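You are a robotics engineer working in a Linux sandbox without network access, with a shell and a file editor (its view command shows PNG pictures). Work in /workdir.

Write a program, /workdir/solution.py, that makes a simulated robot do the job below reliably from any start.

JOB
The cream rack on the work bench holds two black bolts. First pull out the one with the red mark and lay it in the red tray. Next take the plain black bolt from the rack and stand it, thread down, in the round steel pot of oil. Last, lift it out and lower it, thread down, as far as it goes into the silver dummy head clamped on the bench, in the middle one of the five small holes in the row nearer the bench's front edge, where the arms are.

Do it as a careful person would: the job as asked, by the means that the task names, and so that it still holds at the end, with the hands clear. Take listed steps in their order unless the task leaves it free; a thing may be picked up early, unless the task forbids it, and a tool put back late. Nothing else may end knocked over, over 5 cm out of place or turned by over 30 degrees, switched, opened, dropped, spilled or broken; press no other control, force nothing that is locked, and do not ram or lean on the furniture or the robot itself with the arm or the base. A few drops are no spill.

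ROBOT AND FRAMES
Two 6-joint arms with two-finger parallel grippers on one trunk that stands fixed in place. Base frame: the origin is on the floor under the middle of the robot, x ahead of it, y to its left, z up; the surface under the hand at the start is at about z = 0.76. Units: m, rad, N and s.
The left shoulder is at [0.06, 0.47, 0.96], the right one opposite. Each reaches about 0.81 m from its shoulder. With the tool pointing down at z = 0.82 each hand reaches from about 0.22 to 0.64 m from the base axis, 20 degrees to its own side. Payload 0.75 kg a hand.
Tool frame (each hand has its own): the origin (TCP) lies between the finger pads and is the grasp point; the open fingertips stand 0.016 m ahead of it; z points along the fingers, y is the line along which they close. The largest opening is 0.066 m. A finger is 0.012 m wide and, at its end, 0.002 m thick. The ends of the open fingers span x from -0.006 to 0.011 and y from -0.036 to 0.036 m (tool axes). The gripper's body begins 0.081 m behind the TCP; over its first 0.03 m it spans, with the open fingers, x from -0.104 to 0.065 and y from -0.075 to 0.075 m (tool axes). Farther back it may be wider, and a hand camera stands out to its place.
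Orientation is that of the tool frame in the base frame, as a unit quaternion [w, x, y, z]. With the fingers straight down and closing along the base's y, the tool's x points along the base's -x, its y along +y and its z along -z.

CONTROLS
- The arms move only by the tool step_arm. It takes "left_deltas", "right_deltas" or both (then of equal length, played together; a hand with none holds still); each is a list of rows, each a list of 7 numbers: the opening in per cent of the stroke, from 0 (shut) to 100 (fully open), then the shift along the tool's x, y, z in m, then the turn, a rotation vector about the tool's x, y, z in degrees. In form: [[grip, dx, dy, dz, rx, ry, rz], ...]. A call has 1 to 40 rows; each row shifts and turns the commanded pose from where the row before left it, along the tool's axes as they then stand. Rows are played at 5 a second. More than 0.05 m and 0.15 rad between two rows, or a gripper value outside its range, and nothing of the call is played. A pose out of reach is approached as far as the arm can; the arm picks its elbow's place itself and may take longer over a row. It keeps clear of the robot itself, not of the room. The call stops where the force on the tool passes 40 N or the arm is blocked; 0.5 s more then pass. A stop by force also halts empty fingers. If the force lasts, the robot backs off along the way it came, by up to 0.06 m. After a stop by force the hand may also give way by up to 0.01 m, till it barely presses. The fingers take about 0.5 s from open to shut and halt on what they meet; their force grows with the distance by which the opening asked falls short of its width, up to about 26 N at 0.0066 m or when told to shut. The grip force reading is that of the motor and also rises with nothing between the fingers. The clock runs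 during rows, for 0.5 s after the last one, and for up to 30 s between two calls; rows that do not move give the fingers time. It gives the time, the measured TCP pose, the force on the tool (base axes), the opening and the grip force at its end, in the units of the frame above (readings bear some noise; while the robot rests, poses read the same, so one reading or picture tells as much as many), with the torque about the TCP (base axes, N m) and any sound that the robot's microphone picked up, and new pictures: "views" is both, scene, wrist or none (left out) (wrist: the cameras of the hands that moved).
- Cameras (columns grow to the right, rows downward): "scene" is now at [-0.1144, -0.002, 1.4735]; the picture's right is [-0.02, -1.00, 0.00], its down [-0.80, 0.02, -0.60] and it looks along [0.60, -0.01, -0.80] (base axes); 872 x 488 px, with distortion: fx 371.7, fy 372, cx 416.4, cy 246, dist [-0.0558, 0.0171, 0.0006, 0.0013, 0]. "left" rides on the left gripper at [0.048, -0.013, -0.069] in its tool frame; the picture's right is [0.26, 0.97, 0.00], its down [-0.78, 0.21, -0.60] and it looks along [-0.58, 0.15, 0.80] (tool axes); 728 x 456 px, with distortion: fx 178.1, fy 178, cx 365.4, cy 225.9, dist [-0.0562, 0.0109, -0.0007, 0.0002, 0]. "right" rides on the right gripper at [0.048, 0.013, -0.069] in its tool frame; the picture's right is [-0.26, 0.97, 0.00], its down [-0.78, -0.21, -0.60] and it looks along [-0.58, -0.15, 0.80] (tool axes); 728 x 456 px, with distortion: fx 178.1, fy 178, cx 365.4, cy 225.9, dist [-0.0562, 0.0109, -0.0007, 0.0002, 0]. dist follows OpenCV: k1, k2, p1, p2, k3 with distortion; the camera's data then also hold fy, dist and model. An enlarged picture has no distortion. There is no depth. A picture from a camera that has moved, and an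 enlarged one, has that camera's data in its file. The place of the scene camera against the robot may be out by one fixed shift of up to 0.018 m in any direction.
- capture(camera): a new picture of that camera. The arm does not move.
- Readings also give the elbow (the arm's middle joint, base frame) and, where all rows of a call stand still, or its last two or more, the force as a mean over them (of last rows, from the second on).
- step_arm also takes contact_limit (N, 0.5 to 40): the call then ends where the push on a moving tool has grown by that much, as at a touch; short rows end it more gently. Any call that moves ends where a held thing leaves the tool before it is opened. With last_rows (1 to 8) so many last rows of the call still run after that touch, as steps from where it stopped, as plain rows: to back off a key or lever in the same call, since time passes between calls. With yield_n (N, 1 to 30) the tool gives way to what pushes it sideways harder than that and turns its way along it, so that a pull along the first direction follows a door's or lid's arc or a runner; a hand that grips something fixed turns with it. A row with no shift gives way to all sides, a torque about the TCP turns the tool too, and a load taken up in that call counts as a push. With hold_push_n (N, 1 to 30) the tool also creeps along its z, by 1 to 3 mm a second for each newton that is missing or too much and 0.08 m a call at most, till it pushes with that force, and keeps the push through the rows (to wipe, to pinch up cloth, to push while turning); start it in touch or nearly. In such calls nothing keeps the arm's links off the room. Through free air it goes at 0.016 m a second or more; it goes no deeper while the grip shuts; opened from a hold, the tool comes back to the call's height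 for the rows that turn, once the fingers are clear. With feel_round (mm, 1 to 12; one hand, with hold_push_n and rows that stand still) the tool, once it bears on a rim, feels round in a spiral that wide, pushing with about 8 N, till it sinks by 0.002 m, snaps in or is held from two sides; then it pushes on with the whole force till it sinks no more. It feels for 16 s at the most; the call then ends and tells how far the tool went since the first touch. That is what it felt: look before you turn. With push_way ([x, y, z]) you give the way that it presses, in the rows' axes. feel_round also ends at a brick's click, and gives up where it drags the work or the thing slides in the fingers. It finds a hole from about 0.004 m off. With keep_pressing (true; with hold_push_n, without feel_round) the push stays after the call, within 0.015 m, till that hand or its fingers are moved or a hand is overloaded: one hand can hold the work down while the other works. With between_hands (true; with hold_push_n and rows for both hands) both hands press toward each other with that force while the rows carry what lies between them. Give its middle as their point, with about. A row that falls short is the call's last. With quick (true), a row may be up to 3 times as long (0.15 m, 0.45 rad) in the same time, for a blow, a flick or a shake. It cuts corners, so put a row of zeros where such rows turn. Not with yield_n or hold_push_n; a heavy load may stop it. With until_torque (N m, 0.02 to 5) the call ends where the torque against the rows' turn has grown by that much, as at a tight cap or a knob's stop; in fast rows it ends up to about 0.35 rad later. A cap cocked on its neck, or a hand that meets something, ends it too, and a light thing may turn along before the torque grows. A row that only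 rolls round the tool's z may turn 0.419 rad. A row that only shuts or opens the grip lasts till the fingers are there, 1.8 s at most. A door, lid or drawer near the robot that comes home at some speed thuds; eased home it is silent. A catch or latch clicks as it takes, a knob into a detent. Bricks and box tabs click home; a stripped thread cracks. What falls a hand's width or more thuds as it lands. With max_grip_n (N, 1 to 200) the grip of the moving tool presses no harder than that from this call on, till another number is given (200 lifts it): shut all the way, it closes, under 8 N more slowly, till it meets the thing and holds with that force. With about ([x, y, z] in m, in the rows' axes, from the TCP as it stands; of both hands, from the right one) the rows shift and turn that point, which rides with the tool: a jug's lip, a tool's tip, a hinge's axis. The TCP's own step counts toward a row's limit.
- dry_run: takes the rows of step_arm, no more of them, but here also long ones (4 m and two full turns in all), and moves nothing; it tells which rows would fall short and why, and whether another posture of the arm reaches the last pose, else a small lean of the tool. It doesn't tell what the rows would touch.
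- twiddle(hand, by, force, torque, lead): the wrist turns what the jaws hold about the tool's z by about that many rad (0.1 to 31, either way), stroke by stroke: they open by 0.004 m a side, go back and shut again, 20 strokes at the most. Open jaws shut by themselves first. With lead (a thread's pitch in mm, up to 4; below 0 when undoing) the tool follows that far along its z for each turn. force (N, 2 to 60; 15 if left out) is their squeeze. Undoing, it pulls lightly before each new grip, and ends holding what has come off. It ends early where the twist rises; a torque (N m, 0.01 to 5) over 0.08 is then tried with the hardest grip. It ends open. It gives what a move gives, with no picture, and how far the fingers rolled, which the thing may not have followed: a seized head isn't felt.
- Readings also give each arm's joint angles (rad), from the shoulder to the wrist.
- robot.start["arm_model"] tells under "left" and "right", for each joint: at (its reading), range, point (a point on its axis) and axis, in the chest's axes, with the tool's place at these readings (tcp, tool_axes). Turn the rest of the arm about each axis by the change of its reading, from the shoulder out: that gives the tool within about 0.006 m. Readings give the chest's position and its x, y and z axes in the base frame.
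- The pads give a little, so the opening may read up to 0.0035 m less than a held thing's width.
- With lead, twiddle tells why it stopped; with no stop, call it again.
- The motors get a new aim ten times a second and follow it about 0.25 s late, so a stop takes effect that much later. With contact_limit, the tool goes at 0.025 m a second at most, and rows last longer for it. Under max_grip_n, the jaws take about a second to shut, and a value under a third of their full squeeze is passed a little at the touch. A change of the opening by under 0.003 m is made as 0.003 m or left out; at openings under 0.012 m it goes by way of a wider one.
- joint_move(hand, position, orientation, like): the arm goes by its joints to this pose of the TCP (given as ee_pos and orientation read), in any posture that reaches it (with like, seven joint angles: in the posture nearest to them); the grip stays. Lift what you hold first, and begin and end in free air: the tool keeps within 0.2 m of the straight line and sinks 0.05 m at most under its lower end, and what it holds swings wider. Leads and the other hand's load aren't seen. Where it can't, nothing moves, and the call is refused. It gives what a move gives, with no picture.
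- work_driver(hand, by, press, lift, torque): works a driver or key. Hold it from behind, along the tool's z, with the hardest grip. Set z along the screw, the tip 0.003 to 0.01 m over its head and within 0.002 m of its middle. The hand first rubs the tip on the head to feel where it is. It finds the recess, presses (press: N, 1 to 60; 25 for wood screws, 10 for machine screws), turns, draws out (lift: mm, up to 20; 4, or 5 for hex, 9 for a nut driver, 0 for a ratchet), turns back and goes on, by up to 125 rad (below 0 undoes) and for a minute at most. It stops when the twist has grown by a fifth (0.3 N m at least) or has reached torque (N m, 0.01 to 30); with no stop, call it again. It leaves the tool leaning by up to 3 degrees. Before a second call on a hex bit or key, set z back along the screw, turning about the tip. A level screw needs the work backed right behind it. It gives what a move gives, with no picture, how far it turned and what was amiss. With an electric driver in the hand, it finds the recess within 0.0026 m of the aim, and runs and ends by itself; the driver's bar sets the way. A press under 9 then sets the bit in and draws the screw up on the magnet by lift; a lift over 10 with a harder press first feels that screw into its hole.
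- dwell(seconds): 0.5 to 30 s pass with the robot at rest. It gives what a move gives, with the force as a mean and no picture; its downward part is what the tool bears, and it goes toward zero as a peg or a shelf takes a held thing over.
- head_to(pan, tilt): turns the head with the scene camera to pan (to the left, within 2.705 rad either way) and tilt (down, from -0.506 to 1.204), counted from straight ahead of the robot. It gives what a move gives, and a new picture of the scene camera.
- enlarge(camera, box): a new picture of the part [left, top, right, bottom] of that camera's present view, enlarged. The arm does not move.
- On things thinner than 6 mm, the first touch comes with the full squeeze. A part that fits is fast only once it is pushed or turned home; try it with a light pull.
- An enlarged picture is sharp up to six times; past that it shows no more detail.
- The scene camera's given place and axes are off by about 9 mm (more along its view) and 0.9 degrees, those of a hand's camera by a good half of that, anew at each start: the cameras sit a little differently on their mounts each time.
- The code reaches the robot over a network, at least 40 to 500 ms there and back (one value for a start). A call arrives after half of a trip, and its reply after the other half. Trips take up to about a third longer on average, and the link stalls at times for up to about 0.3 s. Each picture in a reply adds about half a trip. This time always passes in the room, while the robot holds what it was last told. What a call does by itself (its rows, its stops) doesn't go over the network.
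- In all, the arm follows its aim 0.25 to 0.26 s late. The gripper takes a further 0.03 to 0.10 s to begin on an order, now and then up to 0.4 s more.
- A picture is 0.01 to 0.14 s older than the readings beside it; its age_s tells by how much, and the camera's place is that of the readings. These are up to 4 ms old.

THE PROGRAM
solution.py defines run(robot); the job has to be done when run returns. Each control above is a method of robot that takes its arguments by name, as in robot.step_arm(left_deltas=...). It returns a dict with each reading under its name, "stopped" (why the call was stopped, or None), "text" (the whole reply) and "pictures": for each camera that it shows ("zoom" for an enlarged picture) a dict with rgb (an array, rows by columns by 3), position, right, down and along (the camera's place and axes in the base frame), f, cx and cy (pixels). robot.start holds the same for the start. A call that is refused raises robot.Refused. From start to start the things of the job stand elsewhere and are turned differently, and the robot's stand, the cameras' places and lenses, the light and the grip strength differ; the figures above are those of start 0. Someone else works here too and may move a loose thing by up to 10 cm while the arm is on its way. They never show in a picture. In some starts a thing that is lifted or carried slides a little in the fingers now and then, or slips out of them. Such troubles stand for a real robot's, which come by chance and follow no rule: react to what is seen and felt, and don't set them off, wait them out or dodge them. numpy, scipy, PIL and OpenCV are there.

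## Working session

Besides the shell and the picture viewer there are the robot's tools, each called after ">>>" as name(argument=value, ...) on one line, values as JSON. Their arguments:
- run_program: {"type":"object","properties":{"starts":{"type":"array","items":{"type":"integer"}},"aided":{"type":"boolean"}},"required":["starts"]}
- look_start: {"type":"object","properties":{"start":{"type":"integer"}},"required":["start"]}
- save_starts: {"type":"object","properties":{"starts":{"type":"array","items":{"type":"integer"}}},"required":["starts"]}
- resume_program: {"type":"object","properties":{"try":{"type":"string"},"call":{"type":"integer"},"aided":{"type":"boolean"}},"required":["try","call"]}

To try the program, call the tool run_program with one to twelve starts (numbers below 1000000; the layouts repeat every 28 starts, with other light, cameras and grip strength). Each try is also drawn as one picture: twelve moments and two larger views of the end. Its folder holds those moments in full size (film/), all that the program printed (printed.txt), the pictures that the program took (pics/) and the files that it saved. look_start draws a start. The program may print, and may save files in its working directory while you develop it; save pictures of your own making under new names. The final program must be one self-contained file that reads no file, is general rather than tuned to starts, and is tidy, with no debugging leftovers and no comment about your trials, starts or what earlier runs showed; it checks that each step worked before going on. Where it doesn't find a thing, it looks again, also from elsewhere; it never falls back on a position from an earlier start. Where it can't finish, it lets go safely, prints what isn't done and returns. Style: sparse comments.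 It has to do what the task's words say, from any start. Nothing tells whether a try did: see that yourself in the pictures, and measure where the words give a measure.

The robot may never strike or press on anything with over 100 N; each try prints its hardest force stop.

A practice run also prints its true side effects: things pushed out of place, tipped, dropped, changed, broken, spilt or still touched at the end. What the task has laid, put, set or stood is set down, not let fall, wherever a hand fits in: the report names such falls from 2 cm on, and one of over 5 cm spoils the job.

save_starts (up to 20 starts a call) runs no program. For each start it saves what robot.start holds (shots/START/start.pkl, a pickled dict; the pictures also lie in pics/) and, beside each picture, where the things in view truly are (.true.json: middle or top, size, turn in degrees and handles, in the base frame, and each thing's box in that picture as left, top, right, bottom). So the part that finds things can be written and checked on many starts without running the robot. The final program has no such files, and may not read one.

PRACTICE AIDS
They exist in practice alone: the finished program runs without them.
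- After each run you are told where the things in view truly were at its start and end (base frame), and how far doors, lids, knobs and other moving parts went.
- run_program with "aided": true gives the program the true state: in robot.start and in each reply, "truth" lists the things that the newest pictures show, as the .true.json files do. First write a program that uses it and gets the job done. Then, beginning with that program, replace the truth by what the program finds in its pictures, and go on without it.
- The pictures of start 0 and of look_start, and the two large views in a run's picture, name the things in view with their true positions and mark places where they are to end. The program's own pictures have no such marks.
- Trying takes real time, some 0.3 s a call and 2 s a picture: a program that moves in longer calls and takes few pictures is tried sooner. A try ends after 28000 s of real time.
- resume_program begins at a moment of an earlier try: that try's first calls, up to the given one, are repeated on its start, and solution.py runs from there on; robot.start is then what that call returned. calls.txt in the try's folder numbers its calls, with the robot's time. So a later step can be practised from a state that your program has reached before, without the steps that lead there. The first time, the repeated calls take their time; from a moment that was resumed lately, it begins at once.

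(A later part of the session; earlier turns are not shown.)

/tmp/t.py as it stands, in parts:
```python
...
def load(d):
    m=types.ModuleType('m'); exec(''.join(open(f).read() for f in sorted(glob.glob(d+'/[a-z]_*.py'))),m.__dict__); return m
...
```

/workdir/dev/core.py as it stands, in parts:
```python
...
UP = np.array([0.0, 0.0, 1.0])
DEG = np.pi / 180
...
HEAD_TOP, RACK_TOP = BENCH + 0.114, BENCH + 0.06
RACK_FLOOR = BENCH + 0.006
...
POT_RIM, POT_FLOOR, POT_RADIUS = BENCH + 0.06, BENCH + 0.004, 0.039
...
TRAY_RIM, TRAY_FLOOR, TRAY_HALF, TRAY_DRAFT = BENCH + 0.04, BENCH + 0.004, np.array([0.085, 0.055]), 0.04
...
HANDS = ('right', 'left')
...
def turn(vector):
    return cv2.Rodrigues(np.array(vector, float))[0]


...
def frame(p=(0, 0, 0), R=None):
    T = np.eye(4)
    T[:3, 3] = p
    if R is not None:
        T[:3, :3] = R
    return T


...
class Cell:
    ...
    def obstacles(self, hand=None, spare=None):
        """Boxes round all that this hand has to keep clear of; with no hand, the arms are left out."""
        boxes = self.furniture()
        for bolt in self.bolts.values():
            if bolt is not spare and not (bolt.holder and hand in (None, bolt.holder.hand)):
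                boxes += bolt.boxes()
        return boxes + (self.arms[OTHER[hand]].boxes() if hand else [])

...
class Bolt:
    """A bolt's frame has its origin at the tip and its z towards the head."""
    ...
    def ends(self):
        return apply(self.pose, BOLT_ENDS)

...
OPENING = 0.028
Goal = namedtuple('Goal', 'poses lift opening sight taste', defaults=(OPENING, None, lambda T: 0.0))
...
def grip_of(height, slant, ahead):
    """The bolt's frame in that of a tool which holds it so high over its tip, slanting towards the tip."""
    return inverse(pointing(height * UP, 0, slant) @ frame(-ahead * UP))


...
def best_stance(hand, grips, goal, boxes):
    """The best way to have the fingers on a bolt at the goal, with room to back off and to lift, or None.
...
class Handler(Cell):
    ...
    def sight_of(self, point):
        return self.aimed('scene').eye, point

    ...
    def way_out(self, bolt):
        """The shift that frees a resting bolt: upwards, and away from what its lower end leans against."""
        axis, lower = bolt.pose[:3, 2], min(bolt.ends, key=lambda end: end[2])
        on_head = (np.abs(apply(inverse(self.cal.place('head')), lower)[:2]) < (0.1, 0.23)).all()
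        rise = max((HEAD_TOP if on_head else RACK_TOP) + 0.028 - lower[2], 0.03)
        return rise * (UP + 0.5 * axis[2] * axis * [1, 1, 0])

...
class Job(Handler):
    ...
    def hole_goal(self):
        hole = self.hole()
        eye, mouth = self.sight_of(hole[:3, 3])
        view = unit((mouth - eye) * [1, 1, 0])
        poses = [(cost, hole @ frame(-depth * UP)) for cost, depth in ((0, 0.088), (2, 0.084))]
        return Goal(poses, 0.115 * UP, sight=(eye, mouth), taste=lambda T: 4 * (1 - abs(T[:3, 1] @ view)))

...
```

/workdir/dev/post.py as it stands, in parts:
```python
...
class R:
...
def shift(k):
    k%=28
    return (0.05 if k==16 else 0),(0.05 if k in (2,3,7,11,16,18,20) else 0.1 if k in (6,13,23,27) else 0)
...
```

>>> run_program(starts=[204,513,822,1131], aided=true)

```text
start 204: the program ran to its end; ended at 379 s after 193 calls; force stops 0; side effects: none; picture: runs/039_start204/film.png
truly, at the start (base frame, m): red-marked reject bolt middle [0.55, -0.312, 0.837], turned 48.0 degrees; reject tray top [0.292, 0.096, 0.764], turned -51.0 degrees; head bolt middle [0.5, -0.268, 0.837], turned -90.0 degrees; steel oil pot middle [0.301, -0.235, 0.79], turned -142.0 degrees; red parts tray middle [0.292, 0.096, 0.78], turned -51.0 degrees; black run-in button middle [0.515, -0.403, 0.836], slid to -0.0 (shut 0.0, open 0.004); green run-out button middle [0.515, -0.463, 0.836], slid to -0.0 (shut 0.0, open 0.004); bolt rack middle [0.6, -0.29, 0.79], turned -90.0 degrees; dummy head on the bench middle [0.63, 0.033, 0.843], turned -90.0 degrees; main switch middle [0.655, -0.433, 0.844], turned to 90.0 degrees (shut 0.0, open 90.0); probe tool zero button middle [0.518, 0.403, 1.016], slid to -0.0 (shut 0.0, open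 0.004)
truly, at the end (base frame, m): red-marked reject bolt middle [0.285, 0.095, 0.771], turned 30.0 degrees; reject tray top [0.292, 0.096, 0.764], turned -51.0 degrees; head bolt middle [0.583, 0.045, 0.843], turned -45.0 degrees; steel oil pot middle [0.301, -0.235, 0.79], turned -142.0 degrees; probe tool zero button middle [0.518, 0.403, 1.016], slid to -0.0 (shut 0.0, open 0.004); probe tool slide switch middle [0.518, 0.447, 1.016], slid to 0.0 (shut 0.0, open 0.012); multi-probe tool middle [0.531, 0.535, 0.973], turned -90.0 degrees; right seat foot middle [0.52, 0.391, 0.89], slid to -0.0 (shut 0.0, open 0.003); fourth probe middle [0.52, 0.439, 0.845], slid to -0.0 (shut 0.0, open 0.014); black run-in button middle [0.515, -0.403, 0.836], slid to -0.0 (shut 0.0, open 0.004); green run-out button middle [0.515, -0.463, 0.836], slid to -0.0 (shut 0.0, open 0.004); third probe middle [0.52, 0.535, 0.845], slid to -0.0 (shut 0.0, open 0.014); second probe middle [0.52, 0.631, 0.845], slid to -0.0 (shut 0.0, open 0.014); main switch middle [0.655, -0.433, 0.844], turned to 90.0 degrees (shut 0.0, open 90.0)
truly, parts that move: black run-in button slides from 0 (shut) to 4 (open) mm: -0 at the start, -0 to -0 on the way, -0 at the end; green run-out button slides from 0 (shut) to 4 (open) mm: -0 at the start, -0 to -0 on the way, -0 at the end; main switch turns from 0 (shut) to 90 (open) degrees: 90 at the start, 90 to 90 on the way, 90 at the end; probe tool zero button slides from 0 (shut) to 4 (open) mm: -0 at the start, -0 to -0 on the way, -0 at the end; probe tool slide switch slides from 0 (shut) to 12 (open) mm: 0 at the start, 0 to 0 on the way, 0 at the end; right seat foot slides from 0 (shut) to 3 (open) mm: -0 at the start, -0 to -0 on the way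, -0 at the end; fourth probe slides from 0 (shut) to 14 (open) mm: -0 at the start, -0 to -0 on the way, -0 at the end; fifth probe slides from 0 (shut) to 14 (open) mm: -0 at the start, -0 to -0 on the way, -0 at the end
Done

start 513: the program ran to its end; ended at 464 s after 209 calls; force stops 0; side effects: none; picture: runs/039_start513/film.png
truly, at the start (base frame, m): red-marked reject bolt middle [0.55, -0.312, 0.837], turned 48.0 degrees; reject tray top [0.388, 0.132, 0.764], turned -47.0 degrees; head bolt middle [0.5, -0.268, 0.837], turned -90.0 degrees; steel oil pot middle [0.363, -0.21, 0.79], turned 71.0 degrees; red parts tray middle [0.388, 0.132, 0.78], turned -47.0 degrees; dummy head on the bench middle [0.63, 0.033, 0.843], turned -90.0 degrees; probe tool zero button middle [0.518, 0.403, 1.016], slid to -0.0 (shut 0.0, open 0.004); black run-in button middle [0.515, -0.403, 0.836], slid to -0.0 (shut 0.0, open 0.004); right seat foot middle [0.52, 0.391, 0.89], slid to -0.0 (shut 0.0, open 0.003); green run-out button middle [0.515, -0.463, 0.836], slid to -0.0 (shut 0.0, open 0.004); probe tool slide switch middle [0.518, 0.447, 1.016], slid to 0.0 (shut 0.0, open 0.012)
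truly, at the end (base frame, m): red-marked reject bolt middle [0.388, 0.13, 0.771], turned -131.0 degrees; reject tray top [0.388, 0.132, 0.764], turned -47.0 degrees; head bolt middle [0.362, -0.207, 0.835], turned -79.0 degrees; steel oil pot middle [0.363, -0.21, 0.79], turned 71.0 degrees; probe tool zero button middle [0.518, 0.403, 1.016], slid to -0.0 (shut 0.0, open 0.004); probe tool slide switch middle [0.518, 0.447, 1.016], slid to 0.0 (shut 0.0, open 0.012); multi-probe tool middle [0.531, 0.535, 0.973], turned -90.0 degrees; right seat foot middle [0.52, 0.391, 0.89], slid to -0.0 (shut 0.0, open 0.003); fourth probe middle [0.52, 0.439, 0.845], slid to -0.0 (shut 0.0, open 0.014); black run-in button middle [0.515, -0.403, 0.836], slid to -0.0 (shut 0.0, open 0.004); green run-out button middle [0.515, -0.463, 0.836], slid to -0.0 (shut 0.0, open 0.004); third probe middle [0.52, 0.535, 0.845], slid to -0.0 (shut 0.0, open 0.014); second probe middle [0.52, 0.631, 0.845], slid to -0.0 (shut 0.0, open 0.014); main switch middle [0.655, -0.433, 0.844], turned to 90.0 degrees (shut 0.0, open 90.0)
truly, parts that move: probe tool zero button slides from 0 (shut) to 4 (open) mm: -0 at the start, -0 to -0 on the way, -0 at the end; black run-in button slides from 0 (shut) to 4 (open) mm: -0 at the start, -0 to -0 on the way, -0 at the end; right seat foot slides from 0 (shut) to 3 (open) mm: -0 at the start, -0 to -0 on the way, -0 at the end; green run-out button slides from 0 (shut) to 4 (open) mm: -0 at the start, -0 to -0 on the way, -0 at the end; probe tool slide switch slides from 0 (shut) to 12 (open) mm: 0 at the start, 0 to 0 on the way, 0 at the end; main switch turns from 0 (shut) to 90 (open) degrees: 90 at the start, 90 to 90 on the way, 90 at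 the end; fourth probe slides from 0 (shut) to 14 (open) mm: -0 at the start, -0 to -0 on the way, -0 at the end; third probe slides from 0 (shut) to 14 (open) mm: -0 at the start, -0 to -0 on the way, -0 at the end
Trouble: there is no place to lay the plain bolt aside
Trouble: there is no place to lay the plain bolt aside
Trouble: there is no place to lay the plain bolt aside
Trouble: there is no place to lay the plain bolt aside
Trouble: there is no place to lay the plain bolt aside
Trouble: there is no place to lay the plain bolt aside
Trouble: there is no place to lay the plain bolt aside
Trouble: there is no place to lay the plain bolt aside
Trouble: there is no place to lay the plain bolt aside
Trouble: there is no place to lay the plain bolt aside
Not done: lowering the plain bolt into the dummy head; seeing the red-marked bolt still in the tray; seeing the plain bolt still in the dummy head

start 822: the program ran to its end; ended at 461 s after 198 calls; force stops 0; side effects: none; picture: runs/039_start822/film.png
truly, at the start (base frame, m): red-marked reject bolt middle [0.55, -0.312, 0.837], turned 48.0 degrees; reject tray top [0.327, 0.067, 0.764], turned -105.0 degrees; head bolt middle [0.5, -0.268, 0.837], turned -90.0 degrees; steel oil pot middle [0.42, -0.184, 0.79], turned 8.0 degrees; red parts tray middle [0.327, 0.067, 0.78], turned -105.0 degrees; dummy head on the bench middle [0.63, 0.033, 0.843], turned -90.0 degrees; black run-in button middle [0.515, -0.403, 0.836], slid to -0.0 (shut 0.0, open 0.004); green run-out button middle [0.515, -0.463, 0.836], slid to -0.0 (shut 0.0, open 0.004); probe tool zero button middle [0.518, 0.403, 1.016], slid to -0.0 (shut 0.0, open 0.004)
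truly, at the end (base frame, m): red-marked reject bolt middle [0.321, 0.066, 0.771], turned -9.0 degrees; reject tray top [0.327, 0.067, 0.764], turned -105.0 degrees; head bolt middle [0.402, -0.169, 0.814], turned -112.0 degrees; steel oil pot middle [0.419, -0.183, 0.79], turned 7.0 degrees; probe tool zero button middle [0.518, 0.403, 1.016], slid to -0.0 (shut 0.0, open 0.004); probe tool slide switch middle [0.518, 0.447, 1.016], slid to 0.0 (shut 0.0, open 0.012); multi-probe tool middle [0.531, 0.535, 0.973], turned -90.0 degrees; right seat foot middle [0.52, 0.391, 0.89], slid to -0.0 (shut 0.0, open 0.003); black run-in button middle [0.515, -0.403, 0.836], slid to -0.0 (shut 0.0, open 0.004); fourth probe middle [0.52, 0.439, 0.845], slid to -0.0 (shut 0.0, open 0.014); green run-out button middle [0.515, -0.463, 0.836], slid to -0.0 (shut 0.0, open 0.004); third probe middle [0.52, 0.535, 0.845], slid to -0.0 (shut 0.0, open 0.014); second probe middle [0.52, 0.631, 0.845], slid to -0.0 (shut 0.0, open 0.014); left seat foot middle [0.52, 0.679, 0.89], slid to -0.0 (shut 0.0, open 0.003); main switch middle [0.655, -0.433, 0.844], turned to 90.0 degrees (shut 0.0, open 90.0)
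truly, parts that move: black run-in button slides from 0 (shut) to 4 (open) mm: -0 at the start, -0 to -0 on the way, -0 at the end; green run-out button slides from 0 (shut) to 4 (open) mm: -0 at the start, -0 to -0 on the way, -0 at the end; probe tool zero button slides from 0 (shut) to 4 (open) mm: -0 at the start, -0 to -0 on the way, -0 at the end; main switch turns from 0 (shut) to 90 (open) degrees: 90 at the start, 90 to 90 on the way, 90 at the end; probe tool slide switch slides from 0 (shut) to 12 (open) mm: 0 at the start, 0 to 0 on the way, 0 at the end; fourth probe slides from 0 (shut) to 14 (open) mm: -0 at the start, -0 to -0 on the way, -0 at the end; third probe slides from 0 (shut) to 14 (open) mm: -0 at the start, -0 to -0 on the way, -0 at the end; second probe slides from 0 (shut) to 14 (open) mm: -0 at the start, -0 to -0 on the way, -0 at the end
Trouble: there is no place to lay the plain bolt aside
Trouble: there is no place to lay the plain bolt aside
Trouble: there is no place to lay the plain bolt aside
Trouble: there is no place to lay the plain bolt aside
Trouble: there is no place to lay the plain bolt aside
Trouble: there is no place to lay the plain bolt aside
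Trouble: there is no place to lay the plain bolt aside
Trouble: there is no place to lay the plain bolt aside
Trouble: there is no place to lay the plain bolt aside
Trouble: there is no place to lay the plain bolt aside
Not done: lowering the plain bolt into the dummy head; seeing the red-marked bolt still in the tray; seeing the plain bolt still in the dummy head

start 1131: the program ran to its end; ended at 380 s after 183 calls; force stops 0; side effects: none; picture: runs/039_start1131/film.png
truly, at the start (base frame, m): red-marked reject bolt middle [0.55, -0.262, 0.837], turned 48.0 degrees; reject tray top [0.354, 0.09, 0.764], turned -68.0 degrees; head bolt middle [0.5, -0.218, 0.837], turned -90.0 degrees; steel oil pot middle [0.364, -0.1, 0.79], turned 158.0 degrees; black run-in button middle [0.515, -0.353, 0.836], slid to -0.0 (shut 0.0, open 0.004); green run-out button middle [0.515, -0.413, 0.836], slid to -0.0 (shut 0.0, open 0.004); red parts tray middle [0.354, 0.09, 0.78], turned -68.0 degrees; bolt rack middle [0.6, -0.24, 0.79], turned -90.0 degrees; main switch middle [0.655, -0.383, 0.844], turned to 90.0 degrees (shut 0.0, open 90.0); dummy head on the bench middle [0.63, 0.083, 0.843], turned -90.0 degrees; red emergency stop button middle [0.75, -0.383, 0.857], slid to 0.0 (shut 0.0, open 0.008)
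truly, at the end (base frame, m): red-marked reject bolt middle [0.356, 0.099, 0.771], turned -141.0 degrees; reject tray top [0.354, 0.09, 0.764], turned -68.0 degrees; head bolt middle [0.583, 0.094, 0.843], turned -28.0 degrees; steel oil pot middle [0.364, -0.1, 0.79], turned 158.0 degrees; probe tool zero button middle [0.518, 0.453, 1.016], slid to -0.0 (shut 0.0, open 0.004); probe tool slide switch middle [0.518, 0.497, 1.016], slid to 0.0 (shut 0.0, open 0.012); right seat foot middle [0.52, 0.441, 0.89], slid to -0.0 (shut 0.0, open 0.003); multi-probe tool middle [0.531, 0.585, 0.973], turned -90.0 degrees; green run-out button middle [0.515, -0.413, 0.836], slid to -0.0 (shut 0.0, open 0.004); fourth probe middle [0.52, 0.489, 0.845], slid to -0.0 (shut 0.0, open 0.014); black run-in button middle [0.515, -0.353, 0.836], slid to -0.0 (shut 0.0, open 0.004); third probe middle [0.52, 0.585, 0.845], slid to -0.0 (shut 0.0, open 0.014); second probe middle [0.52, 0.681, 0.845], slid to -0.0 (shut 0.0, open 0.014); main switch middle [0.655, -0.383, 0.844], turned to 90.0 degrees (shut 0.0, open 90.0)
truly, parts that move: black run-in button slides from 0 (shut) to 4 (open) mm: -0 at the start, -0 to -0 on the way, -0 at the end; green run-out button slides from 0 (shut) to 4 (open) mm: -0 at the start, -0 to -0 on the way, -0 at the end; main switch turns from 0 (shut) to 90 (open) degrees: 90 at the start, 90 to 90 on the way, 90 at the end; red emergency stop button slides from 0 (shut) to 8 (open) mm: 0 at the start, 0 to 0 on the way, 0 at the end; right seat foot slides from 0 (shut) to 3 (open) mm: -0 at the start, -0 to -0 on the way, -0 at the end; fourth probe slides from 0 (shut) to 14 (open) mm: -0 at the start, -0 to -0 on the way, -0 at the end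; third probe slides from 0 (shut) to 14 (open) mm: -0 at the start, -0 to -0 on the way, -0 at the end; second probe slides from 0 (shut) to 14 (open) mm: -0 at the start, -0 to -0 on the way, -0 at the end
Done
```

```bash
cd /workdir; for s in 513 822; do echo "=== $s"; awk '/== stand_in_pot/{p=1} p' runs/039_start$s/log.txt | grep -v 'learn\|  ease\|found' | cut -c1-210 | head -42; done
```

```text
=== 513
#119 == stand_in_pot t 231.6
#119 == pick_up t 231.6
#122   travel left [-12. -29. 111.   0.  89.  -0.] [ 291.  421. 1098.]
#122 seize right cost 1.8 h 96.1 slant 35.0 az 50.0 [ 13.  22. 122. -70. -32.  43.]
#123   grip right 0.028 -> 0.0277
#125   travel right [  9.  13. 128. -80. -33.  52.] [ 476. -299.  889.]
#128 measure True [18.3 30. ] plain centre [ 502.1 -266.1  837.6] tilt 0.1 [-0.  -0.1] truth(#128) [ 500. -268.  837.] tilt 0
#130    glide right [ 500.6 -267.1  862.8] miss [-0.4  0.3 -0. ] [ 0.1 -0.2 -0.5]  F [-11.  -5.   5.] 
#131   grip right 0 -> 0.0086
#131 seized plain centre [ 501.9 -265.8  837.6] tilt 0.2 [ 0.1 -0.2] grip h 96.2 slant 35.1 ahead 0.8 y -0.0
#132    glide right [ 501.2 -266.1  943.1] miss [-0.   0.6 -1.8] [-0.1  0.4 -0. ] tip miss [-0.7  0.4 -1.8] F [ 1.  2. -7.] 
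#134   travel right [ 28.  -6. 137. -89. -25.  70.] [ 367. -210.  950.]
#137 measure True [20. 33.] plain centre [ 367.5 -209.1  922. ] tilt 0.9 [-0.   0.9] grip h 98.5 slant 34.7 ahead 1.7 y -0.4 truth(#137) [ 365. -211.  923.] tilt 1
#139    glide right [ 365.5 -210.   888.2] miss [0.6 0.4 0.8] [-0.   0.1  0.1] tip miss [0.5 0.3 0.8] F [2. 3. 5.] 
#143 measure True [14.8 31. ] plain centre [ 365.9 -208.7  847.1] tilt 0.4 [-0.4 -0. ] grip h 98.3 slant 34.7 ahead 1.8 y -0.7 truth(#143) [ 363. -211.  848.] tilt 0
#144    glide right [ 365.6 -211.2  860.9] miss [ 0.4 -0.4  0.6] [-0.2 -0.1 -0.4] tip miss [ 0.6 -0.7  0.6] F [-4. -1.  7.] 
#145   grip right 0.017 -> 0.0169
#147   grip right 0.028 -> 0.0277
#148    glide right [ 345.3 -245.8  890.6] miss [0.8 0.5 1.4] [-0.  -0.3 -0.1]  F [10.  5. -6.] 
#152 measure True [23.2 42. ] plain centre [ 365.7 -209.   833.5] tilt 0.2 [-0.2  0.1] truth(#152) [ 363. -211.  835.] tilt 0
#152 == set_in_head t 295.8
#152 == pick_up t 295.8
#152 seize right cost 12.1 h 67.4 slant 45.0 az 150.0 [  24.   38.   90.   35.   84. -140.]
#153   grip right 0.028 -> 0.0277
#156   travel right [  21.   38.   82.   31.   92. -136.] [ 397. -228.  867.]
#159 measure True [23. 43.] plain centre [ 366.7 -209.7  834.1] tilt 3.5 [-3.3  1.3] truth(#159) [ 363. -211.  835.] tilt 0
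#161    glide right [ 368.6 -211.8  830.6] miss [ 0.4 -1.3  0. ] [ 0.   0.  -0.3]  F [5. 2. 5.] 
#162   grip right 0 -> 0.0086
#162 seized plain centre [ 366.2 -210.6  834.1] tilt 3.5 [-3.2  1.5] grip h 66.8 slant 44.8 ahead 0.7 y -0.0
#163    glide right [ 366.9 -211.   914.8] miss [-0.3  0.1 -0.6] [-0.   0.1  0.2] tip miss [-0.4  0.1 -0.6] F [ -2.  -1. -10.] 
#163 == hand_over t 325.1
TROUBLE there is no place to lay the plain bolt aside
#164    glide right [ 365.4 -211.1  944.2] miss [-0.7 -0.5 -0.5] [-0.1  0.   0.2] tip miss [-0.7 -0.7 -0.5] F [ -1.  -1. -10.] 
#168 measure True [13.8 25. ] red-marked centre [391.1 132.6 771.1] tilt 88.1 [-37.7  43.1] truth(#168) [388. 130. 771.] tilt 88
#168 == set_in_head t 337.9
#168 == hand_over t 337.9
TROUBLE there is no place to lay the plain bolt aside
#169    glide right [ 365.1 -209.6  976.2] miss [-0.3  0.2 -0.8] [ 0.  -0.1 -0. ] tip miss [-0.1  0.2 -0.8] F [ -2.  -1. -10.] 
#173 measure True [13.7 25. ] red-marked centre [391.2 132.6 771.1] tilt 88.1 [-37.7  43.1] truth(#173) [388. 130. 771.] tilt 88
#173 == set_in_head t 352.5
#173 == hand_over t 352.5
TROUBLE there is no place to lay the plain bolt aside
=== 822
#100 == stand_in_pot t 205.3
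#100 == pick_up t 205.3
#100 seize right cost 1.8 h 96.1 slant 35.0 az 50.0 [ 13.  21. 123. -69. -32.  42.]
#101   grip right 0.028 -> 0.0275
#104   travel right [  8.  12. 130. -76. -35.  50.] [ 470. -301.  891.]
#107 measure True [18.9 30. ] plain centre [ 496.1 -267.4  836.9] tilt 0.6 [ 0.3 -0.6] truth(#107) [ 500. -268.  837.] tilt 0
#109    glide right [ 494.9 -270.3  862.6] miss [-0.3 -1.3  0.6] [-0.   0.1 -0.3]  F [-11.  -4.   5.] 
#110   grip right 0 -> 0.009
#110 seized plain centre [ 496.5 -267.8  836.9] tilt 0.6 [ 0.3 -0.5] grip h 96.6 slant 35.2 ahead 1.4 y 0.0
#111    glide right [ 495.1 -267.5  942. ] miss [-0.5  1.8 -2.5] [0.1 0.1 0.3] tip miss [-0.7  1.9 -2.5] F [-0.  0. -9.] 
#113   travel right [ 28.   4. 126. -92. -27.  75.] [ 415. -185.  948.]
#116 measure True [19.1 35. ] plain centre [ 415.6 -184.1  902.4] tilt 2.1 [1.  1.9] grip h 117.1 slant 33.5 ahead 2.7 y 0.0 truth(#116) [ 420. -184.  906.] tilt 2
#119   travel right [ 27.   0. 126. -94. -29.  77.] [ 415. -189.  970.]
#122 measure True [20.6 35. ] plain centre [ 416.  -185.6  926.5] tilt 1.0 [0.6 0.8] grip h 115.0 slant 32.5 ahead 3.7 y 0.4 truth(#122) [ 420. -186.  928.] tilt 0
#124    glide right [ 413.4 -190.5  904.1] miss [1.1 0.5 0.2] [0.2 0.1 0.2] tip miss [1.  1.  0.2] F [3. 3. 6.] 
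#128 measure True [16.2 32.7] plain centre [ 413.2 -186.9  843.8] tilt 0.4 [-0.3 -0.3] grip h 117.0 slant 32.9 ahead 2.8 y 0.5 truth(#128) [ 417. -187.  847.] tilt 1
#129    glide right [ 411.9 -188.9  880.6] miss [-0.8  1.1  1.7] [ 0.4  0.1 -0.1] tip miss [-1.   1.8  1.7] F [-10.  -7.   3.] 
#130   grip right 0.017 -> 0.017
#132   grip right 0.028 -> 0.0278
#133    glide right [ 391.  -225.2  908.2] miss [-0.5 -0.1  0.3] [ 0.  -0.3 -0. ]  F [11.  7. -6.] 
#137 measure True [21.1 42. ] plain centre [ 413.5 -185.5  835. ] tilt 0.5 [-0.4 -0.4] truth(#137) [ 418. -186.  835.] tilt 0
#137 == set_in_head t 275.2
#137 == pick_up t 275.2
#137 seize right cost 12.2 h 67.4 slant 45.0 az 139.5 [  23.   43.   80.   39.   83. -132.]
#138   grip right 0.028 -> 0.0278
#141   travel right [  19.   43.   73.   38.   89. -127.] [ 441. -209.  866.]
#144 measure True [19.8 38. ] plain centre [ 411.2 -184.8  835.6] tilt 0.9 [-0.8  0.3] truth(#144) [ 418. -186.  835.] tilt 0
#146    glide right [ 412.8 -184.8  835.2] miss [0.4 0.9 3.2] [-0.  -0.1  0.1]  F [4. 1. 4.] 
#147    glide right [ 432.7 -205.   861.2] miss [-0.9 -1.3  0.5] [-0.8  0.1  0.2]  F [-4. -1. -8.] 
#149    glide right [ 413.3 -185.7  832.4] miss [ 0.9 -0.   0.4] [-0.1  0.1  0.2]  F [5. 1. 6.] 
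#150   grip right 0 -> 0.0086
#150 seized plain centre [ 411.4 -184.6  835.6] tilt 0.8 [-0.7  0.5] grip h 67.1 slant 44.5 ahead 0.3 y -0.0
#151    glide right [ 411.8 -184.8  915.2] miss [ 0.3  0.3 -0.4] [0.  0.2 0.1] tip miss [ 0.1  0.4 -0.4] F [-2. -0. -9.] 
#151 == hand_over t 312.1
TROUBLE there is no place to lay the plain bolt aside
#152    glide right [ 411.1 -185.4  946.3] miss [-0.6 -0.7  1.1] [-0.1 -0.1  0. ] tip miss [-0.4 -0.8  1.1] F [-1. -0. -9.] 
#156 measure True [14.2 25. ] red-marked centre [317.3  66.4 771.1] tilt 88.1 [ -1.1 -57.3] truth(#156) [321.  66. 771.] tilt 88
#156 == set_in_head t 325.7
#156 == hand_over t 325.7
TROUBLE there is no place to lay the plain bolt aside
#157    glide right [ 413.6 -184.6  980.1] miss [1.7 0.4 0.2] [-0.1 -0.  -0.1] tip miss [1.7 0.2 0.2] F [ -2.  -0. -10.] 
#161 measure True [14.2 25. ] red-marked centre [317.3  66.5 771.1] tilt 88.1 [ -1.1 -57.3] truth(#161) [321.  66. 771.] tilt 88
```

```bash
cd /workdir; for s in 204 1131; do echo "=== $s"; awk '/== set_in_head/{p=1} p' runs/039_start$s/log.txt | grep  '==\|seize\|travel\|TROUBLE' | cut -c1-170 | head -16; done; echo; diff <(sed -n '/def rated_grips/,/def check_hold/p' tmp/fallback_032.py) <(sed -n '/def rated_grips/,/def check_hold/p' tmp/src_before_tidy/f_job.py); grep -n -A3 ' GRIPS = ' tmp/fallback_032.py; ls tmp/*.py | head -60
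```

```text
=== 204
#132 == set_in_head t 247.1
#132 == pick_up t 247.1
#134   travel right [ 12. -30. 110.  -0.  89.   0.] [ 289. -423. 1100.]
#134 seize left cost 9.3 h 110.3 slant 35.0 az -78.9 [-69.  59.  47. -24.  20.  30.]
#137   travel left [-67.  46.  66. -39.  17.  45.] [ 289. -192.  902.]
#143 seized plain centre [ 300.  -237.   834.4] tilt 2.1 [-1.8  1. ] grip h 111.5 slant 34.9 ahead 3.0 y -0.0
#146   travel left [-29.  41.  53. -48.  51.  61.] [ 582.   46. 1012.]
#151   travel left [-30.  32.  76.  94. -26. -86.] [ 575.   54. 1027.]
#179   travel left [-12. -29. 111.  -0.  89.   0.] [ 295.  418. 1101.]
=== 1131
#131 == set_in_head t 263.1
#131 == pick_up t 263.1
#133   travel right [ 12. -30. 110.  -0.  89.   0.] [ 294. -433. 1103.]
#133 seize left cost 4.0 h 110.3 slant 35.0 az -99.6 [-51.  47.  68. -66.  43.  92.]
#136   travel left [-47.  39.  78. -66.  46.  96.] [376. -64. 906.]
#142 seized plain centre [ 369.1 -106.7  835. ] tilt 1.6 [-1.5  0.4] grip h 111.0 slant 34.9 ahead 1.4 y -0.0
#145   travel left [-25.  36.  62. -49.  51.  67.] [ 588.   90. 1010.]
#169   travel left [-12. -29. 111.  -0.  89.   0.] [ 296.  414. 1100.]

1262:    GRIPS = [(cost, grip_of(height, slant * DEG, ahead)) for cost, height, slant, ahead in (
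1263-        (0, 0.064, 30, 0.003), (0, 0.08, 30, 0.002), (0, 0.095, 35, 0.002), (0, 0.103, 35, 0.002), (0, 0.108, 35, 0.004),
1264-        (0.5, 0.066, 45, 0.002), (0.5, 0.085, 50, 0.002), (0.5, 0.1, 50, 0.004))]
1265-    TIP_GRIPS = [(cost + 2 * (height < 0.05), grip_of(height, slant * DEG, 0.012))
tmp/a1.py
tmp/ba.py
tmp/draw.py
tmp/em.py
tmp/fallback_032.py
tmp/fallback_038.py
tmp/k1.py
tmp/lag.py
tmp/meas.py
tmp/potlog.py
tmp/pots.py
tmp/r1.py
tmp/t1.py
tmp/t2.py
tmp/t3.py
tmp/t4.py
tmp/t5.py
tmp/t6.py
tmp/t7.py
tmp/t8.py
tmp/t_ax.py
tmp/t_ax2.py
tmp/t_bolt.py
tmp/t_fit.py
tmp/t_grab.py
tmp/t_hole.py
tmp/t_lean.py
tmp/t_learn.py
tmp/t_learn2.py
tmp/t_lvl.py
tmp/t_p.py
tmp/t_patch.py
tmp/t_pot2.py
tmp/t_pot3.py
tmp/t_pot4.py
tmp/t_pot5.py
tmp/t_pot6.py
tmp/t_q.py
tmp/t_reach.py
tmp/t_reg.py
tmp/t_search.py
tmp/t_st.py
tmp/t_true.py
```

```bash
cd /workdir; ls -t tmp/*.py dev/*.py | head -20; cat tmp/t_reach.py | head -60; ls shots | tr '\n' ' '
```

```text
dev/core.py
tmp/fallback_038.py
dev/tracing.py
dev/potx.py
tmp/potlog.py
tmp/fallback_032.py
tmp/t_ax2.py
tmp/t_pot6.py
tmp/t_pot5.py
tmp/t_pot4.py
dev/core_old.py
tmp/t_pot3.py
tmp/t_pot2.py
tmp/t_ax.py
tmp/t_reach.py
tmp/t_search.py
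dev/wrap.py
tmp/t_lean.py
tmp/t_st.py
tmp/t_reg.py
import sys; sys.path[:0]=['/workdir/dev','/workdir/tmp']
from post import *
from multiprocessing import Pool
p=Post('028_start21'); j=p.job; j.cal.x[8:]=0; j.cal.x[:2]=0.63,0.045; j.cal.x[4:6]=0.6,-0.29
j.tray=frame((0.388,0.104,TRAY_RIM),turn(-110*DEG*UP)); j.pot=frame((0.325,-0.186,POT_RIM)); j.bolts={}
boxes=j.furniture(); r=np.random.default_rng(0); poses=[]
while len(poses)<120:
    T=lying(np.array([r.uniform(0.24,0.52),r.uniform(-0.35,0.3),BENCH]),flat(r.uniform(0,7)))
    P=apply(T,BOLT_POINTS)
    if clearance(P,j.furniture(0)[1:])>0 and np.linalg.norm(P[:,:2]-j.pot[:2,3],axis=1).min()>0.04: poses.append(T)
G=lambda l:[(0,grip_of(h,s*DEG,a)) for h,s,a in l]
sets={'now':(Handler.GRIPS,0.028,0),
 'b':(G([(0.064,25,.012),(0.085,15,.012),(0.11,30,.012)]),0.02,0.002),
 'c':(G([(h,s,.012) for h in (0.05,0.08,0.115) for s in (30,10)]),0.02,0.002),
 'd':(G([(h,s,.012) for h in (0.05,0.08,0.115) for s in (30,0,-25,-45)]),0.02,0.002),
 'e':(G([(h,s,.013) for h in (0.03,0.08,0.115) for s in (30,0,-25,-45)]),0.018,0.004)}
def one(T):
    out=[]
    for g,op,low in sets.values():
        bx=[(shifted(boxes[0][0],-low*UP),boxes[0][1])]+boxes[1:]
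        out.append(any(best_stance(h,g,Goal([(0,T)],0.08*UP,op),bx) for h in HANDS))
    return out
if __name__=='__main__':
    R=np.array(Pool(2).map(one,poses)); print(dict(zip(sets,R.mean(0))))
    im=np.full((500,900,3),255,np.uint8); px=lambda q:(int(450-q[1]*1100),int(780-q[0]*1100))
    for T,h in boxes[1:]: cv2.polylines(im,[np.array([px(apply(T,h*[a,b,0])) for a,b in((1,1),(1,-1),(-1,-1),(-1,1))])],True,(150,150,150))
    for T,o in zip(poses,R):
        col=(0,160,0) if o[1] else (0,0,255) if o[2] else (255,160,0) if o[3] else (200,0,200) if o[4] else (255,0,0)
        a,b=apply(T,BOLT_ENDS); cv2.line(im,px(a),px(b),col,1); cv2.circle(im,px(b),4,col,-1)
    cv2.imwrite('tmp/m.png',im[...,::-1])
0 1 10 11 12 13 14 15 16 17 18 19 2 20 21 22 23 24 25 26 27 3 4 5 6 7 8 9 
```

```bash
cd /workdir; grep -h 'STOP' runs/0[1-3]*/log.txt | cut -c1-150 | sed 's/#[0-9]*//' | sort | uniq -c | sort -rn | head -20; grep -l 'STOP.*force' runs/0[1-3]*/log.txt; grep -c 'hand_over' runs/0[2-3]*/log.txt | grep -v ':0'
```

```text
      2 STOP  step_arm stopped in row 4 (right hand): the force on the tool passed its limit at 40 N (the readings are from after the stop); the commanded
      1 STOP  step_arm stopped in row 9 (right hand): the held thing left the tool; the commanded pose is now the measured one
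      1 STOP  step_arm stopped in row 8 (right hand): the force on the tool passed its limit at 40 N (the readings are from after the stop); the commanded
      1 STOP  step_arm stopped in row 7 (right hand): the force on the tool passed its limit at 40 N (the readings are from after the stop); the commanded
      1 STOP  step_arm stopped in row 6 (right hand): the held thing left the tool; the commanded pose is now the measured one
      1 STOP  step_arm stopped in row 6 (right hand): the force on the tool passed its limit at 40 N (the readings are from after the stop); the commanded 
      1 STOP  step_arm stopped in row 11 (right hand): the held thing left the tool; the commanded pose is now the measured one
runs/023_start9/log.txt
runs/028_start20/log.txt
runs/021_start3/log.txt:1
runs/022_start5/log.txt:2
runs/022_start6/log.txt:1
runs/022_start7/log.txt:1
runs/023_start12/log.txt:1
runs/023_start9/log.txt:4
runs/024_start15/log.txt:1
runs/024_start17/log.txt:1
runs/029_start22/log.txt:2
runs/029_start24/log.txt:20
runs/029_start25/log.txt:1
runs/036_start22/log.txt:1
runs/039_start513/log.txt:11
runs/039_start822/log.txt:10
```

```bash
cd /workdir; cat tmp/post.py dev/post.py 2>/dev/null; for r in 023_start9 028_start20; do echo == $r; grep -B5 -A3 'STOP.*force' runs/$r/log.txt | cut -c1-200 | head -24; done; grep -h -A12 'hand_over' runs/029_start25/log.txt runs/024_start15/log.txt | grep 'seize\|travel\|==' | cut -c1-170
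```

```text
"""Rebuild calibration and views from any logged run."""
import sys, os, re; sys.path.insert(0,'/workdir/dev')
import core, wrap
from core import *; from wrap import *
class R:
    class Refused(Exception): pass
def shift(k):
    k%=28
    return (0.05 if k==16 else 0),(0.05 if k in (2,3,7,11,16,18,20) else 0.1 if k in (6,13,23,27) else 0)
class Post:
    def __init__(s,run):
        start,calls=load(run); s.calls=[c for c in calls if isinstance(c[2],dict)]
        r=R(); r.start=start; s.job=j=Job(r); dx,dy=shift(int(run.split('start')[1]))
        j.cal.x[:4]=0.63+dx,0.045+dy,HEAD_TOP,0; j.cal.x[4:8]=0.6+dx,-0.29+dy,RACK_TOP,0
        f=f'/workdir/tmp/cal_{run}.pkl'
        if os.path.exists(f): j.cal.x,j.cal.cov=pickle.load(open(f,'rb')); return
        last=int(re.search(r'#(\d+) bolts',open(f'/workdir/runs/{run}/log.txt').read()).group(1))
        first=[n for n in range(1,last) if s.calls[n-1][0]=='enlarge'][2]
        for n in range(first,last+1):
            if s.calls[n-1][2]['pictures']: j.learn(s.view(n))
        pickle.dump((j.cal.x,j.cal.cov),open(f,'wb'))
    def at(s,n):
        j=s.job
        for m in range(n,0,-1):
            if s.calls[m-1][0] in('step_arm','dwell','joint_move','head_to'): j.reply=s.calls[m-1][2]; break
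        for a in j.arms.values(): a.read()
    def view(s,n):
        s.at(n); j=s.job; name,k,r=s.calls[n-1]
        v=j.placed(View(k.get('camera','scene'),list(r['pictures'].values())[0]))
        v.arms=[p for a in j.arms.values() for p in a.boxes()]
        return v
    def truth(s,n,name): return next((t for t in s.calls[n-1][2].get('truth',[]) if t['name']==name),None)
== 023_start9
#112   grip right 0 -> 0.0088
#112 seized plain centre [ 368.5 -208.6  834.4] tilt 0.6 grip h 110.4 slant 34.9 ahead 2.6 y 0.0
#113    glide right [ 370.2 -212.   957.5] miss [ 2.  -1.5 -0.9] [-0.6 -0.1 -0.3] tip miss [ 2.2 -2.6 -0.9] F [ -0.   0. -10.] 
#114   travel right [43. 52. 33.  6. 41. -7.] [ 585.   45. 1013.]
#117 measure True [20.9 30. ] plain centre [585.7  46.9 974.2] tilt 1.2 grip h 109.3 slant 35.9 ahead 0.9 y -0.2 truth(#117) [584.  44. 974.] tilt 1
STOP #118 step_arm stopped in row 8 (right hand): the force on the tool passed its limit at 40 N (the readings are from after the stop); the commanded pose is now the measured one
#118    ease right [582.3  48.6 997.1] miss [-2.9  1.3  5.8] [-0.2 -0.1  0.1] tip miss [-2.7  1.   5.8] F [16. 12.  5.] stopped in row 8 (right hand): the force on the tool passed its limit at 40 N (t
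TROUBLE the right arm was stopped
#120 found tray [392.  131.8] -47.0 [(120, [0.388, 0.129, 0.78], -47.0)]
#121 found pot [ 366.3 -207.5] 0.0 [(121, [0.363, -0.21, 0.79], 71.0)]
#123 measure True [13.1 25. ] red-marked centre [391.6 136.8 771.7] tilt 89.0 truth(#123) [388. 134. 771.] tilt 88
#123 == set_in_head t 262.5
#123 == hand_over t 262.5
STOP #124 step_arm stopped in row 4 (right hand): the force on the tool passed its limit at 40 N (the readings are from after the stop); the commanded pose is now the measured one
TROUBLE the right arm was stopped on its way
#126 found tray [392.  131.9] -47.0 [(126, [0.388, 0.129, 0.78], -47.0)]
#127 found pot [ 366.5 -207.1] 0.0 [(127, [0.363, -0.21, 0.79], 71.0)]
--
#160 seized plain centre [362.5  58.2 954.3] tilt 1.6 grip h 107.5 slant 34.8 ahead 2.2 y 0.0
#161    glide left [353.9 103.  974.5] miss [-0.2 -0.3 -0.2] [-0.1 -0.  -0.1]  F [ 10. -11.  -5.] 
#163   travel left [-12. -30. 110.   0.  89.  -0.] [ 291.  424. 1101.]
#164   travel right [43. 52. 33.  7. 41. -8.] [ 584.   46. 1008.]
#167 measure True [20.4 30. ] plain centre [585.9  47.2 968.8] tilt 1.5 grip h 110.5 slant 36.3 ahead 0.7 y -0.1 truth(#167) [584.  44. 969.] tilt 0
STOP #168 step_arm stopped in row 7 (right hand): the force on the tool passed its limit at 40 N (the readings are from after the stop); the commanded pose is now the measured one
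== 028_start20
#83   grip right 0 -> 0.0086
#83 seized red-marked centre [ 546.8 -266.6  837.4] tilt 0.7 grip h 110.2 slant 35.1 ahead 2.6 y 0.0
#84    glide right [ 544.4 -269.2  955.4] miss [-0.9  0.1 -3.1] [-0.3  0.5  0.3] tip miss [-1.9 -0.4 -3.1] F [ -0.   1. -11.] 
DROP at call 85 right_deltas 26 40
TROUBLE the red-marked bolt slipped out of the right hand
STOP #86 step_arm stopped in row 6 (right hand): the force on the tool passed its limit at 40 N (the readings are from after the stop); the commanded pose is now the measured one
TROUBLE the right arm was stopped on its way
#90   travel right [ 12. -29. 110.  -0.  89.  -0.] [ 285. -425. 1097.]
#91 found tray [303.4  52.9] -64.9 [(68, [0.305, 0.054, 0.78], -65.0)]
#84 == hand_over t 156.1
#86   travel right [ 56.  24.  87.  45.  26. -61.] [361.  57. 990.]
#89 seize left cost 8.0 h 65.5 slant 30.0 az -69.9 [-46.  11. 120.  68. -23. -54.]
#93   travel left [-42.   3. 125.  83. -23. -65.] [345. 104. 969.]
#100 seized red-marked centre [361.6  63.  955.5] tilt 0.7 grip h 64.6 slant 30.1 ahead 3.0 y -0.0
#84 == hand_over t 166.7
#86   travel right [ 52.  23.  88.  58.  27. -66.] [359.  57. 990.]
#89 seize left cost 8.1 h 65.5 slant 30.0 az -80.2 [-41.  14. 116.  85. -33. -62.]
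#93   travel left [-37.   6. 124.  91. -37. -64.] [350. 106. 964.]
#100 seized red-marked centre [359.7  60.7 949.5] tilt 2.1 grip h 65.5 slant 29.9 ahead 0.4 y -0.0
```

```bash
cd /workdir; cat > tmp/plan.py <<'E'
"""Plan-level harness."""
import sys, json, pickle, time; sys.path[:0]=['/workdir/dev','/workdir/tmp']
from post import *
def world(k,rng=None,move=0):
    r=R(); r.start=pickle.load(open(f'/workdir/shots/{k}/start.pkl','rb')); j=Job(r); dx,dy=shift(k)
    j.cal.x[:4]=0.63+dx,0.045+dy,HEAD_TOP,0; j.cal.x[4:8]=0.6+dx,-0.29+dy,RACK_TOP,0
    th={}
    for cam in('scene','left','right'):
        try: th.update({t['name']:t for t in json.load(open(f'/workdir/shots/{k}/pics/000_{cam}.true.json'))['things']})
        except FileNotFoundError: pass
    t=th.get('red parts tray'); p=th.get('steel oil pot')
    if not t or not p: return None
    j.tray=frame((*t['centre'][:2],TRAY_RIM),turn(t['yaw']*DEG*UP)); j.pot=frame((*p['centre'][:2],POT_RIM))
    j.bolts={'red-marked':Bolt('red-marked',frame((0.55+dx,-0.312+dy,RACK_FLOOR))),'plain':Bolt('plain',frame((0.5+dx,-0.268+dy,RACK_FLOOR)))}
    return j
E
cat > tmp/t_ho.py <<'E'
from plan import *
from multiprocessing import Pool
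LOW=[(h,s) for h in (0.06,0.064,0.068,0.072) for s in (15,22,30,37,45)]
HIGH=[(h,s,a) for h in (0.103,0.108,0.113) for s,a in ((20,.004),(28,.004),(35,.004))]
def potrow(k):
    j=world(k)
    if j is None: return k,None
    b=j.bolts['plain']; b.rest=frame((*j.pot[:2,3],POT_FLOOR)); del j.bolts['red-marked']
    src=Goal([(0,b.pose)],j.way_out(b),OPENING,j.sight_of(b.ends.mean(0))); bx=j.obstacles(None,b)
    f=lambda s:'%4.1f'%s.cost if s else '  - '
    low=[f(best_stance('right',[(0,grip_of(h,s*DEG,0.003))],src,bx)) for h,s in LOW]
    hi=[f(best_stance('left',[(0,grip_of(.108,35*DEG,.004))],src,bx))]
    hole=[f(best_stance(hd,[(0,grip_of(.108,35*DEG,.004))],j.hole_goal(),bx)) for hd in HANDS]
    return k,'%s | %s | L %s | hole %s'%(mm(j.pot[:2,3]).round(),' '.join(x+('|' if i%5==4 else '') for i,x in enumerate(low)),*hi,hole)
if __name__=='__main__':
    print(LOW)
    for k,r in Pool(2).imap(potrow,range(28)): print('%2d'%k,r)
    for k in (0,2,6,16):
        j=world(k); b=j.bolts['plain']; j.bolts={}; bx=j.obstacles(None,b)
        print(k,[(g[:2],'%.1f'%s.cost if (s:=best_stance('left',[(0,grip_of(g[0],g[1]*DEG,g[2]))],j.hole_goal(),bx)) else '-') for g in HIGH])
E
cd tmp; time OMP_NUM_THREADS=1 python t_ho.py
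```

```text
[(0.06, 15), (0.06, 22), (0.06, 30), (0.06, 37), (0.06, 45), (0.064, 15), (0.064, 22), (0.064, 30), (0.064, 37), (0.064, 45), (0.068, 15), (0.068, 22), (0.068, 30), (0.068, 37), (0.068, 45), (0.072, 15), (0.072, 22), (0.072, 30), (0.072, 37), (0.072, 45)]
 0 [ 335. -163.] |   -    -    -   4.9  4.2|   -   5.0  4.3  3.6  3.5|  4.3  3.7  3.3  3.1  3.0|  3.1  2.7  2.6  2.4  2.2| | L  0.6 | hole ['  - ', ' 2.2']
 1 [ 358. -262.] |   -    -    -   4.8  4.1|   -   5.0  4.2  3.6  3.3|  4.2  3.7  3.2  3.0  2.8|  3.0  2.7  2.4  2.3  2.1| | L   -  | hole ['  - ', ' 2.2']
 2 [ 343. -192.] |   -    -    -   4.9  4.2|   -   5.0  4.3  3.6  3.5|  4.3  3.7  3.3  3.1  3.0|  3.2  2.7  2.6  2.4  2.2| | L  2.2 | hole ['  - ', ' 2.2']
 3 [ 292. -131.] |   -    -    -   5.2  4.5|   -   5.2  4.5  3.9  3.8|  4.5  3.9  3.6  3.5  3.3|  3.3  3.0  2.8  2.7  2.5| | L  0.8 | hole ['  - ', ' 2.3']
 4 [ 442. -117.] |   -    -    -   5.2  4.5|   -   4.7  4.1  3.9  3.6|  3.8  3.4  3.1  3.4  3.1|  2.6  2.4  2.4  2.6  2.3| | L  0.6 | hole ['  - ', ' 2.3']
 5 [404.  -1.] |   -    -    -   5.4  4.5|   -   5.2  4.8  4.1  3.7|  4.3  3.9  3.7  3.6  3.2|  3.2  2.9  3.0  2.9  2.4| | L  0.9 | hole ['  - ', ' 2.2']
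 6 [418.  36.] |   -    -    -   5.3  4.3|   -   5.1  4.7  4.0  3.4|  4.2  3.8  3.7  3.4  2.9|  3.0  2.8  2.9  2.6  2.1| | L  0.9 | hole ['  - ', ' 2.3']
 7 [400.  49.] |   -    -    -   5.3  4.4|   -   5.3  4.7  3.9  3.6|  4.3  4.0  3.8  3.4  3.1|  3.2  3.0  3.1  2.6  2.2| | L  1.0 | hole ['  - ', ' 2.3']
 8 [ 301. -235.] |   -    -    -   4.9  4.2|   -   5.0  4.3  3.6  3.4|  4.3  3.7  3.3  3.1  2.9|  3.2  2.7  2.5  2.3  2.1| | L   -  | hole ['  - ', ' 2.3']
 9 [ 363. -210.] |   -    -    -   4.7  3.9|   -   4.8  4.1  3.4  3.3|  4.0  3.5  3.1  2.9  2.8|  2.9  2.4  2.4  2.2  2.0| | L   -  | hole ['  - ', ' 2.2']
10 [ 420. -184.] |   -    -    -   5.1  4.3|   -   4.7  4.1  3.8  3.5|  3.9  3.4  3.1  3.3  3.0|  2.7  2.4  2.4  2.5  2.1| | L   -  | hole ['  - ', ' 2.2']
11 [ 364. -100.] |   -    -    -   5.4  4.7|   -   5.2  4.6  4.1  3.9|  4.4  3.9  3.7  3.6  3.4|  3.3  2.9  3.0  3.0  2.6| | L  0.8 | hole ['  - ', ' 2.2']
12 [ 306. -257.] |   -    -    -   4.9  4.2|   -   5.1  4.3  3.6  3.4|  4.3  3.8  3.3  3.1  2.9|  3.2  2.8  2.6  2.3  2.2| | L   -  | hole ['  - ', ' 2.3']
13 [298.  -4.] |   -    -    -   5.8  5.1|   -   5.5  5.1  4.6  4.3|  4.7  4.3  4.1  4.0  3.9|  3.6  3.3  3.4  3.3  3.1| | L  1.0 | hole ['  - ', ' 2.3']
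14 [407. -51.] |   -    -    -   5.6  4.7|   -   5.1  4.6  4.3  3.9|  4.3  3.8  3.6  3.7  3.4|  3.1  2.8  2.9  3.0  2.6| | L  0.8 | hole ['  - ', ' 2.2']
15 [ 305. -255.] |   -    -    -   4.9  4.2|   -   5.1  4.3  3.7  3.4|  4.3  3.8  3.3  3.1  3.0|  3.2  2.8  2.6  2.4  2.2| | L   -  | hole ['  - ', ' 2.2']
16 [ 353. -111.] |   -    -    -   5.2  4.3|   -   5.0  4.4  3.9  3.6|  4.2  3.7  3.4  3.3  3.1|  3.0  2.7  2.6  2.6  2.3| | L  0.7 | hole ['  - ', ' 2.4']
17 [307. -96.] |   -    -    -   5.3  4.6|   -   5.4  4.7  4.1  4.0|  4.6  4.1  3.7  3.6  3.5|  3.4  3.1  3.0  2.9  2.7| | L  0.8 | hole ['  - ', ' 2.3']
18 [ 353. -182.] |   -    -    -   4.9  4.2|   -   5.1  4.4  3.7  3.6|  4.3  3.7  3.4  3.2  3.1|  3.2  2.7  2.7  2.4  2.2| | L  1.7 | hole ['  - ', ' 2.2']
19 [ 297. -182.] |   -    -    -   5.1  4.3|   -   5.1  4.3  3.8  3.5|  4.4  3.8  3.3  3.2  3.1|  3.2  2.8  2.6  2.5  2.3| | L  0.8 | hole ['  - ', ' 2.3']
20 [ 377. -156.] |   -    -    -   4.9  4.1|   -   4.8  4.2  3.6  3.4|  4.0  3.5  3.2  3.0  2.9|  2.9  2.5  2.5  2.3  2.1| | L  0.9 | hole ['  - ', ' 2.3']
21 [ 325. -186.] |   -    -    -   5.0  4.3|   -   5.0  4.3  3.7  3.5|  4.3  3.8  3.3  3.2  3.0|  3.2  2.8  2.6  2.4  2.3| | L  1.8 | hole ['  - ', ' 2.3']
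22 [ 394. -263.] |   -    -    -   4.7  3.8|   -   4.6  3.9  3.5  2.9|  3.8  3.2  2.9  2.8  2.7|  2.6  2.2  2.2  2.2  2.0| | L   -  | hole ['  - ', ' 2.3']
23 [ 390. -123.] |   -    -    -   5.2  4.4|   -   5.0  4.3  3.9  3.5|  4.1  3.6  3.4  3.4  3.0|  2.9  2.6  2.6  2.6  2.3| | L  0.7 | hole ['  - ', ' 2.3']
24 [ 283. -151.] |   -    -    -   5.3  4.5|   -   5.4  4.6  4.0  3.9|  4.7  4.1  3.7  3.6  3.4|  3.5  3.1  2.9  2.8  2.6| | L  0.7 | hole ['  - ', ' 2.3']
25 [ 402. -108.] |   -    -    -   5.3  4.5|   -   4.8  4.1  4.0  3.8|  3.9  3.5  3.2  3.5  3.3|  2.7  2.4  2.4  2.7  2.5| | L  0.7 | hole ['  - ', ' 2.3']
26 [ 435. -115.] |   -    -    -   5.3  4.5|   -   4.8  4.3  4.0  3.7|  4.0  3.5  3.3  3.5  3.2|  2.8  2.5  2.6  2.7  2.3| | L  0.6 | hole ['  - ', ' 2.2']
27 [291. -56.] |   -    -    -   5.5  4.7|   -   5.4  4.9  4.2  4.1|  4.7  4.1  3.9  3.7  3.6|  3.5  3.1  3.2  3.0  2.8| | L  0.9 | hole ['  - ', ' 2.3']
0 [((0.103, 20), '8.0'), ((0.103, 28), '8.0'), ((0.103, 35), '3.5'), ((0.108, 20), '6.8'), ((0.108, 28), '5.9'), ((0.108, 35), '2.2'), ((0.113, 20), '5.8'), ((0.113, 28), '3.6'), ((0.113, 35), '1.7')]
2 [((0.103, 20), '6.4'), ((0.103, 28), '8.2'), ((0.103, 35), '3.5'), ((0.108, 20), '4.2'), ((0.108, 28), '5.7'), ((0.108, 35), '2.2'), ((0.113, 20), '4.2'), ((0.113, 28), '3.4'), ((0.113, 35), '1.5')]
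6 [((0.103, 20), '5.0'), ((0.103, 28), '4.6'), ((0.103, 35), '3.6'), ((0.108, 20), '3.6'), ((0.108, 28), '3.7'), ((0.108, 35), '2.3'), ((0.113, 20), '2.8'), ((0.113, 28), '3.0'), ((0.113, 35), '1.5')]
16 [((0.103, 20), '6.7'), ((0.103, 28), '4.7'), ((0.103, 35), '3.6'), ((0.108, 20), '4.5'), ((0.108, 28), '3.8'), ((0.108, 35), '2.4'), ((0.113, 20), '4.5'), ((0.113, 28), '3.0'), ((0.113, 35), '1.6')]
real	1m7.233s
user	2m7.728s
sys	0m0.335s
```

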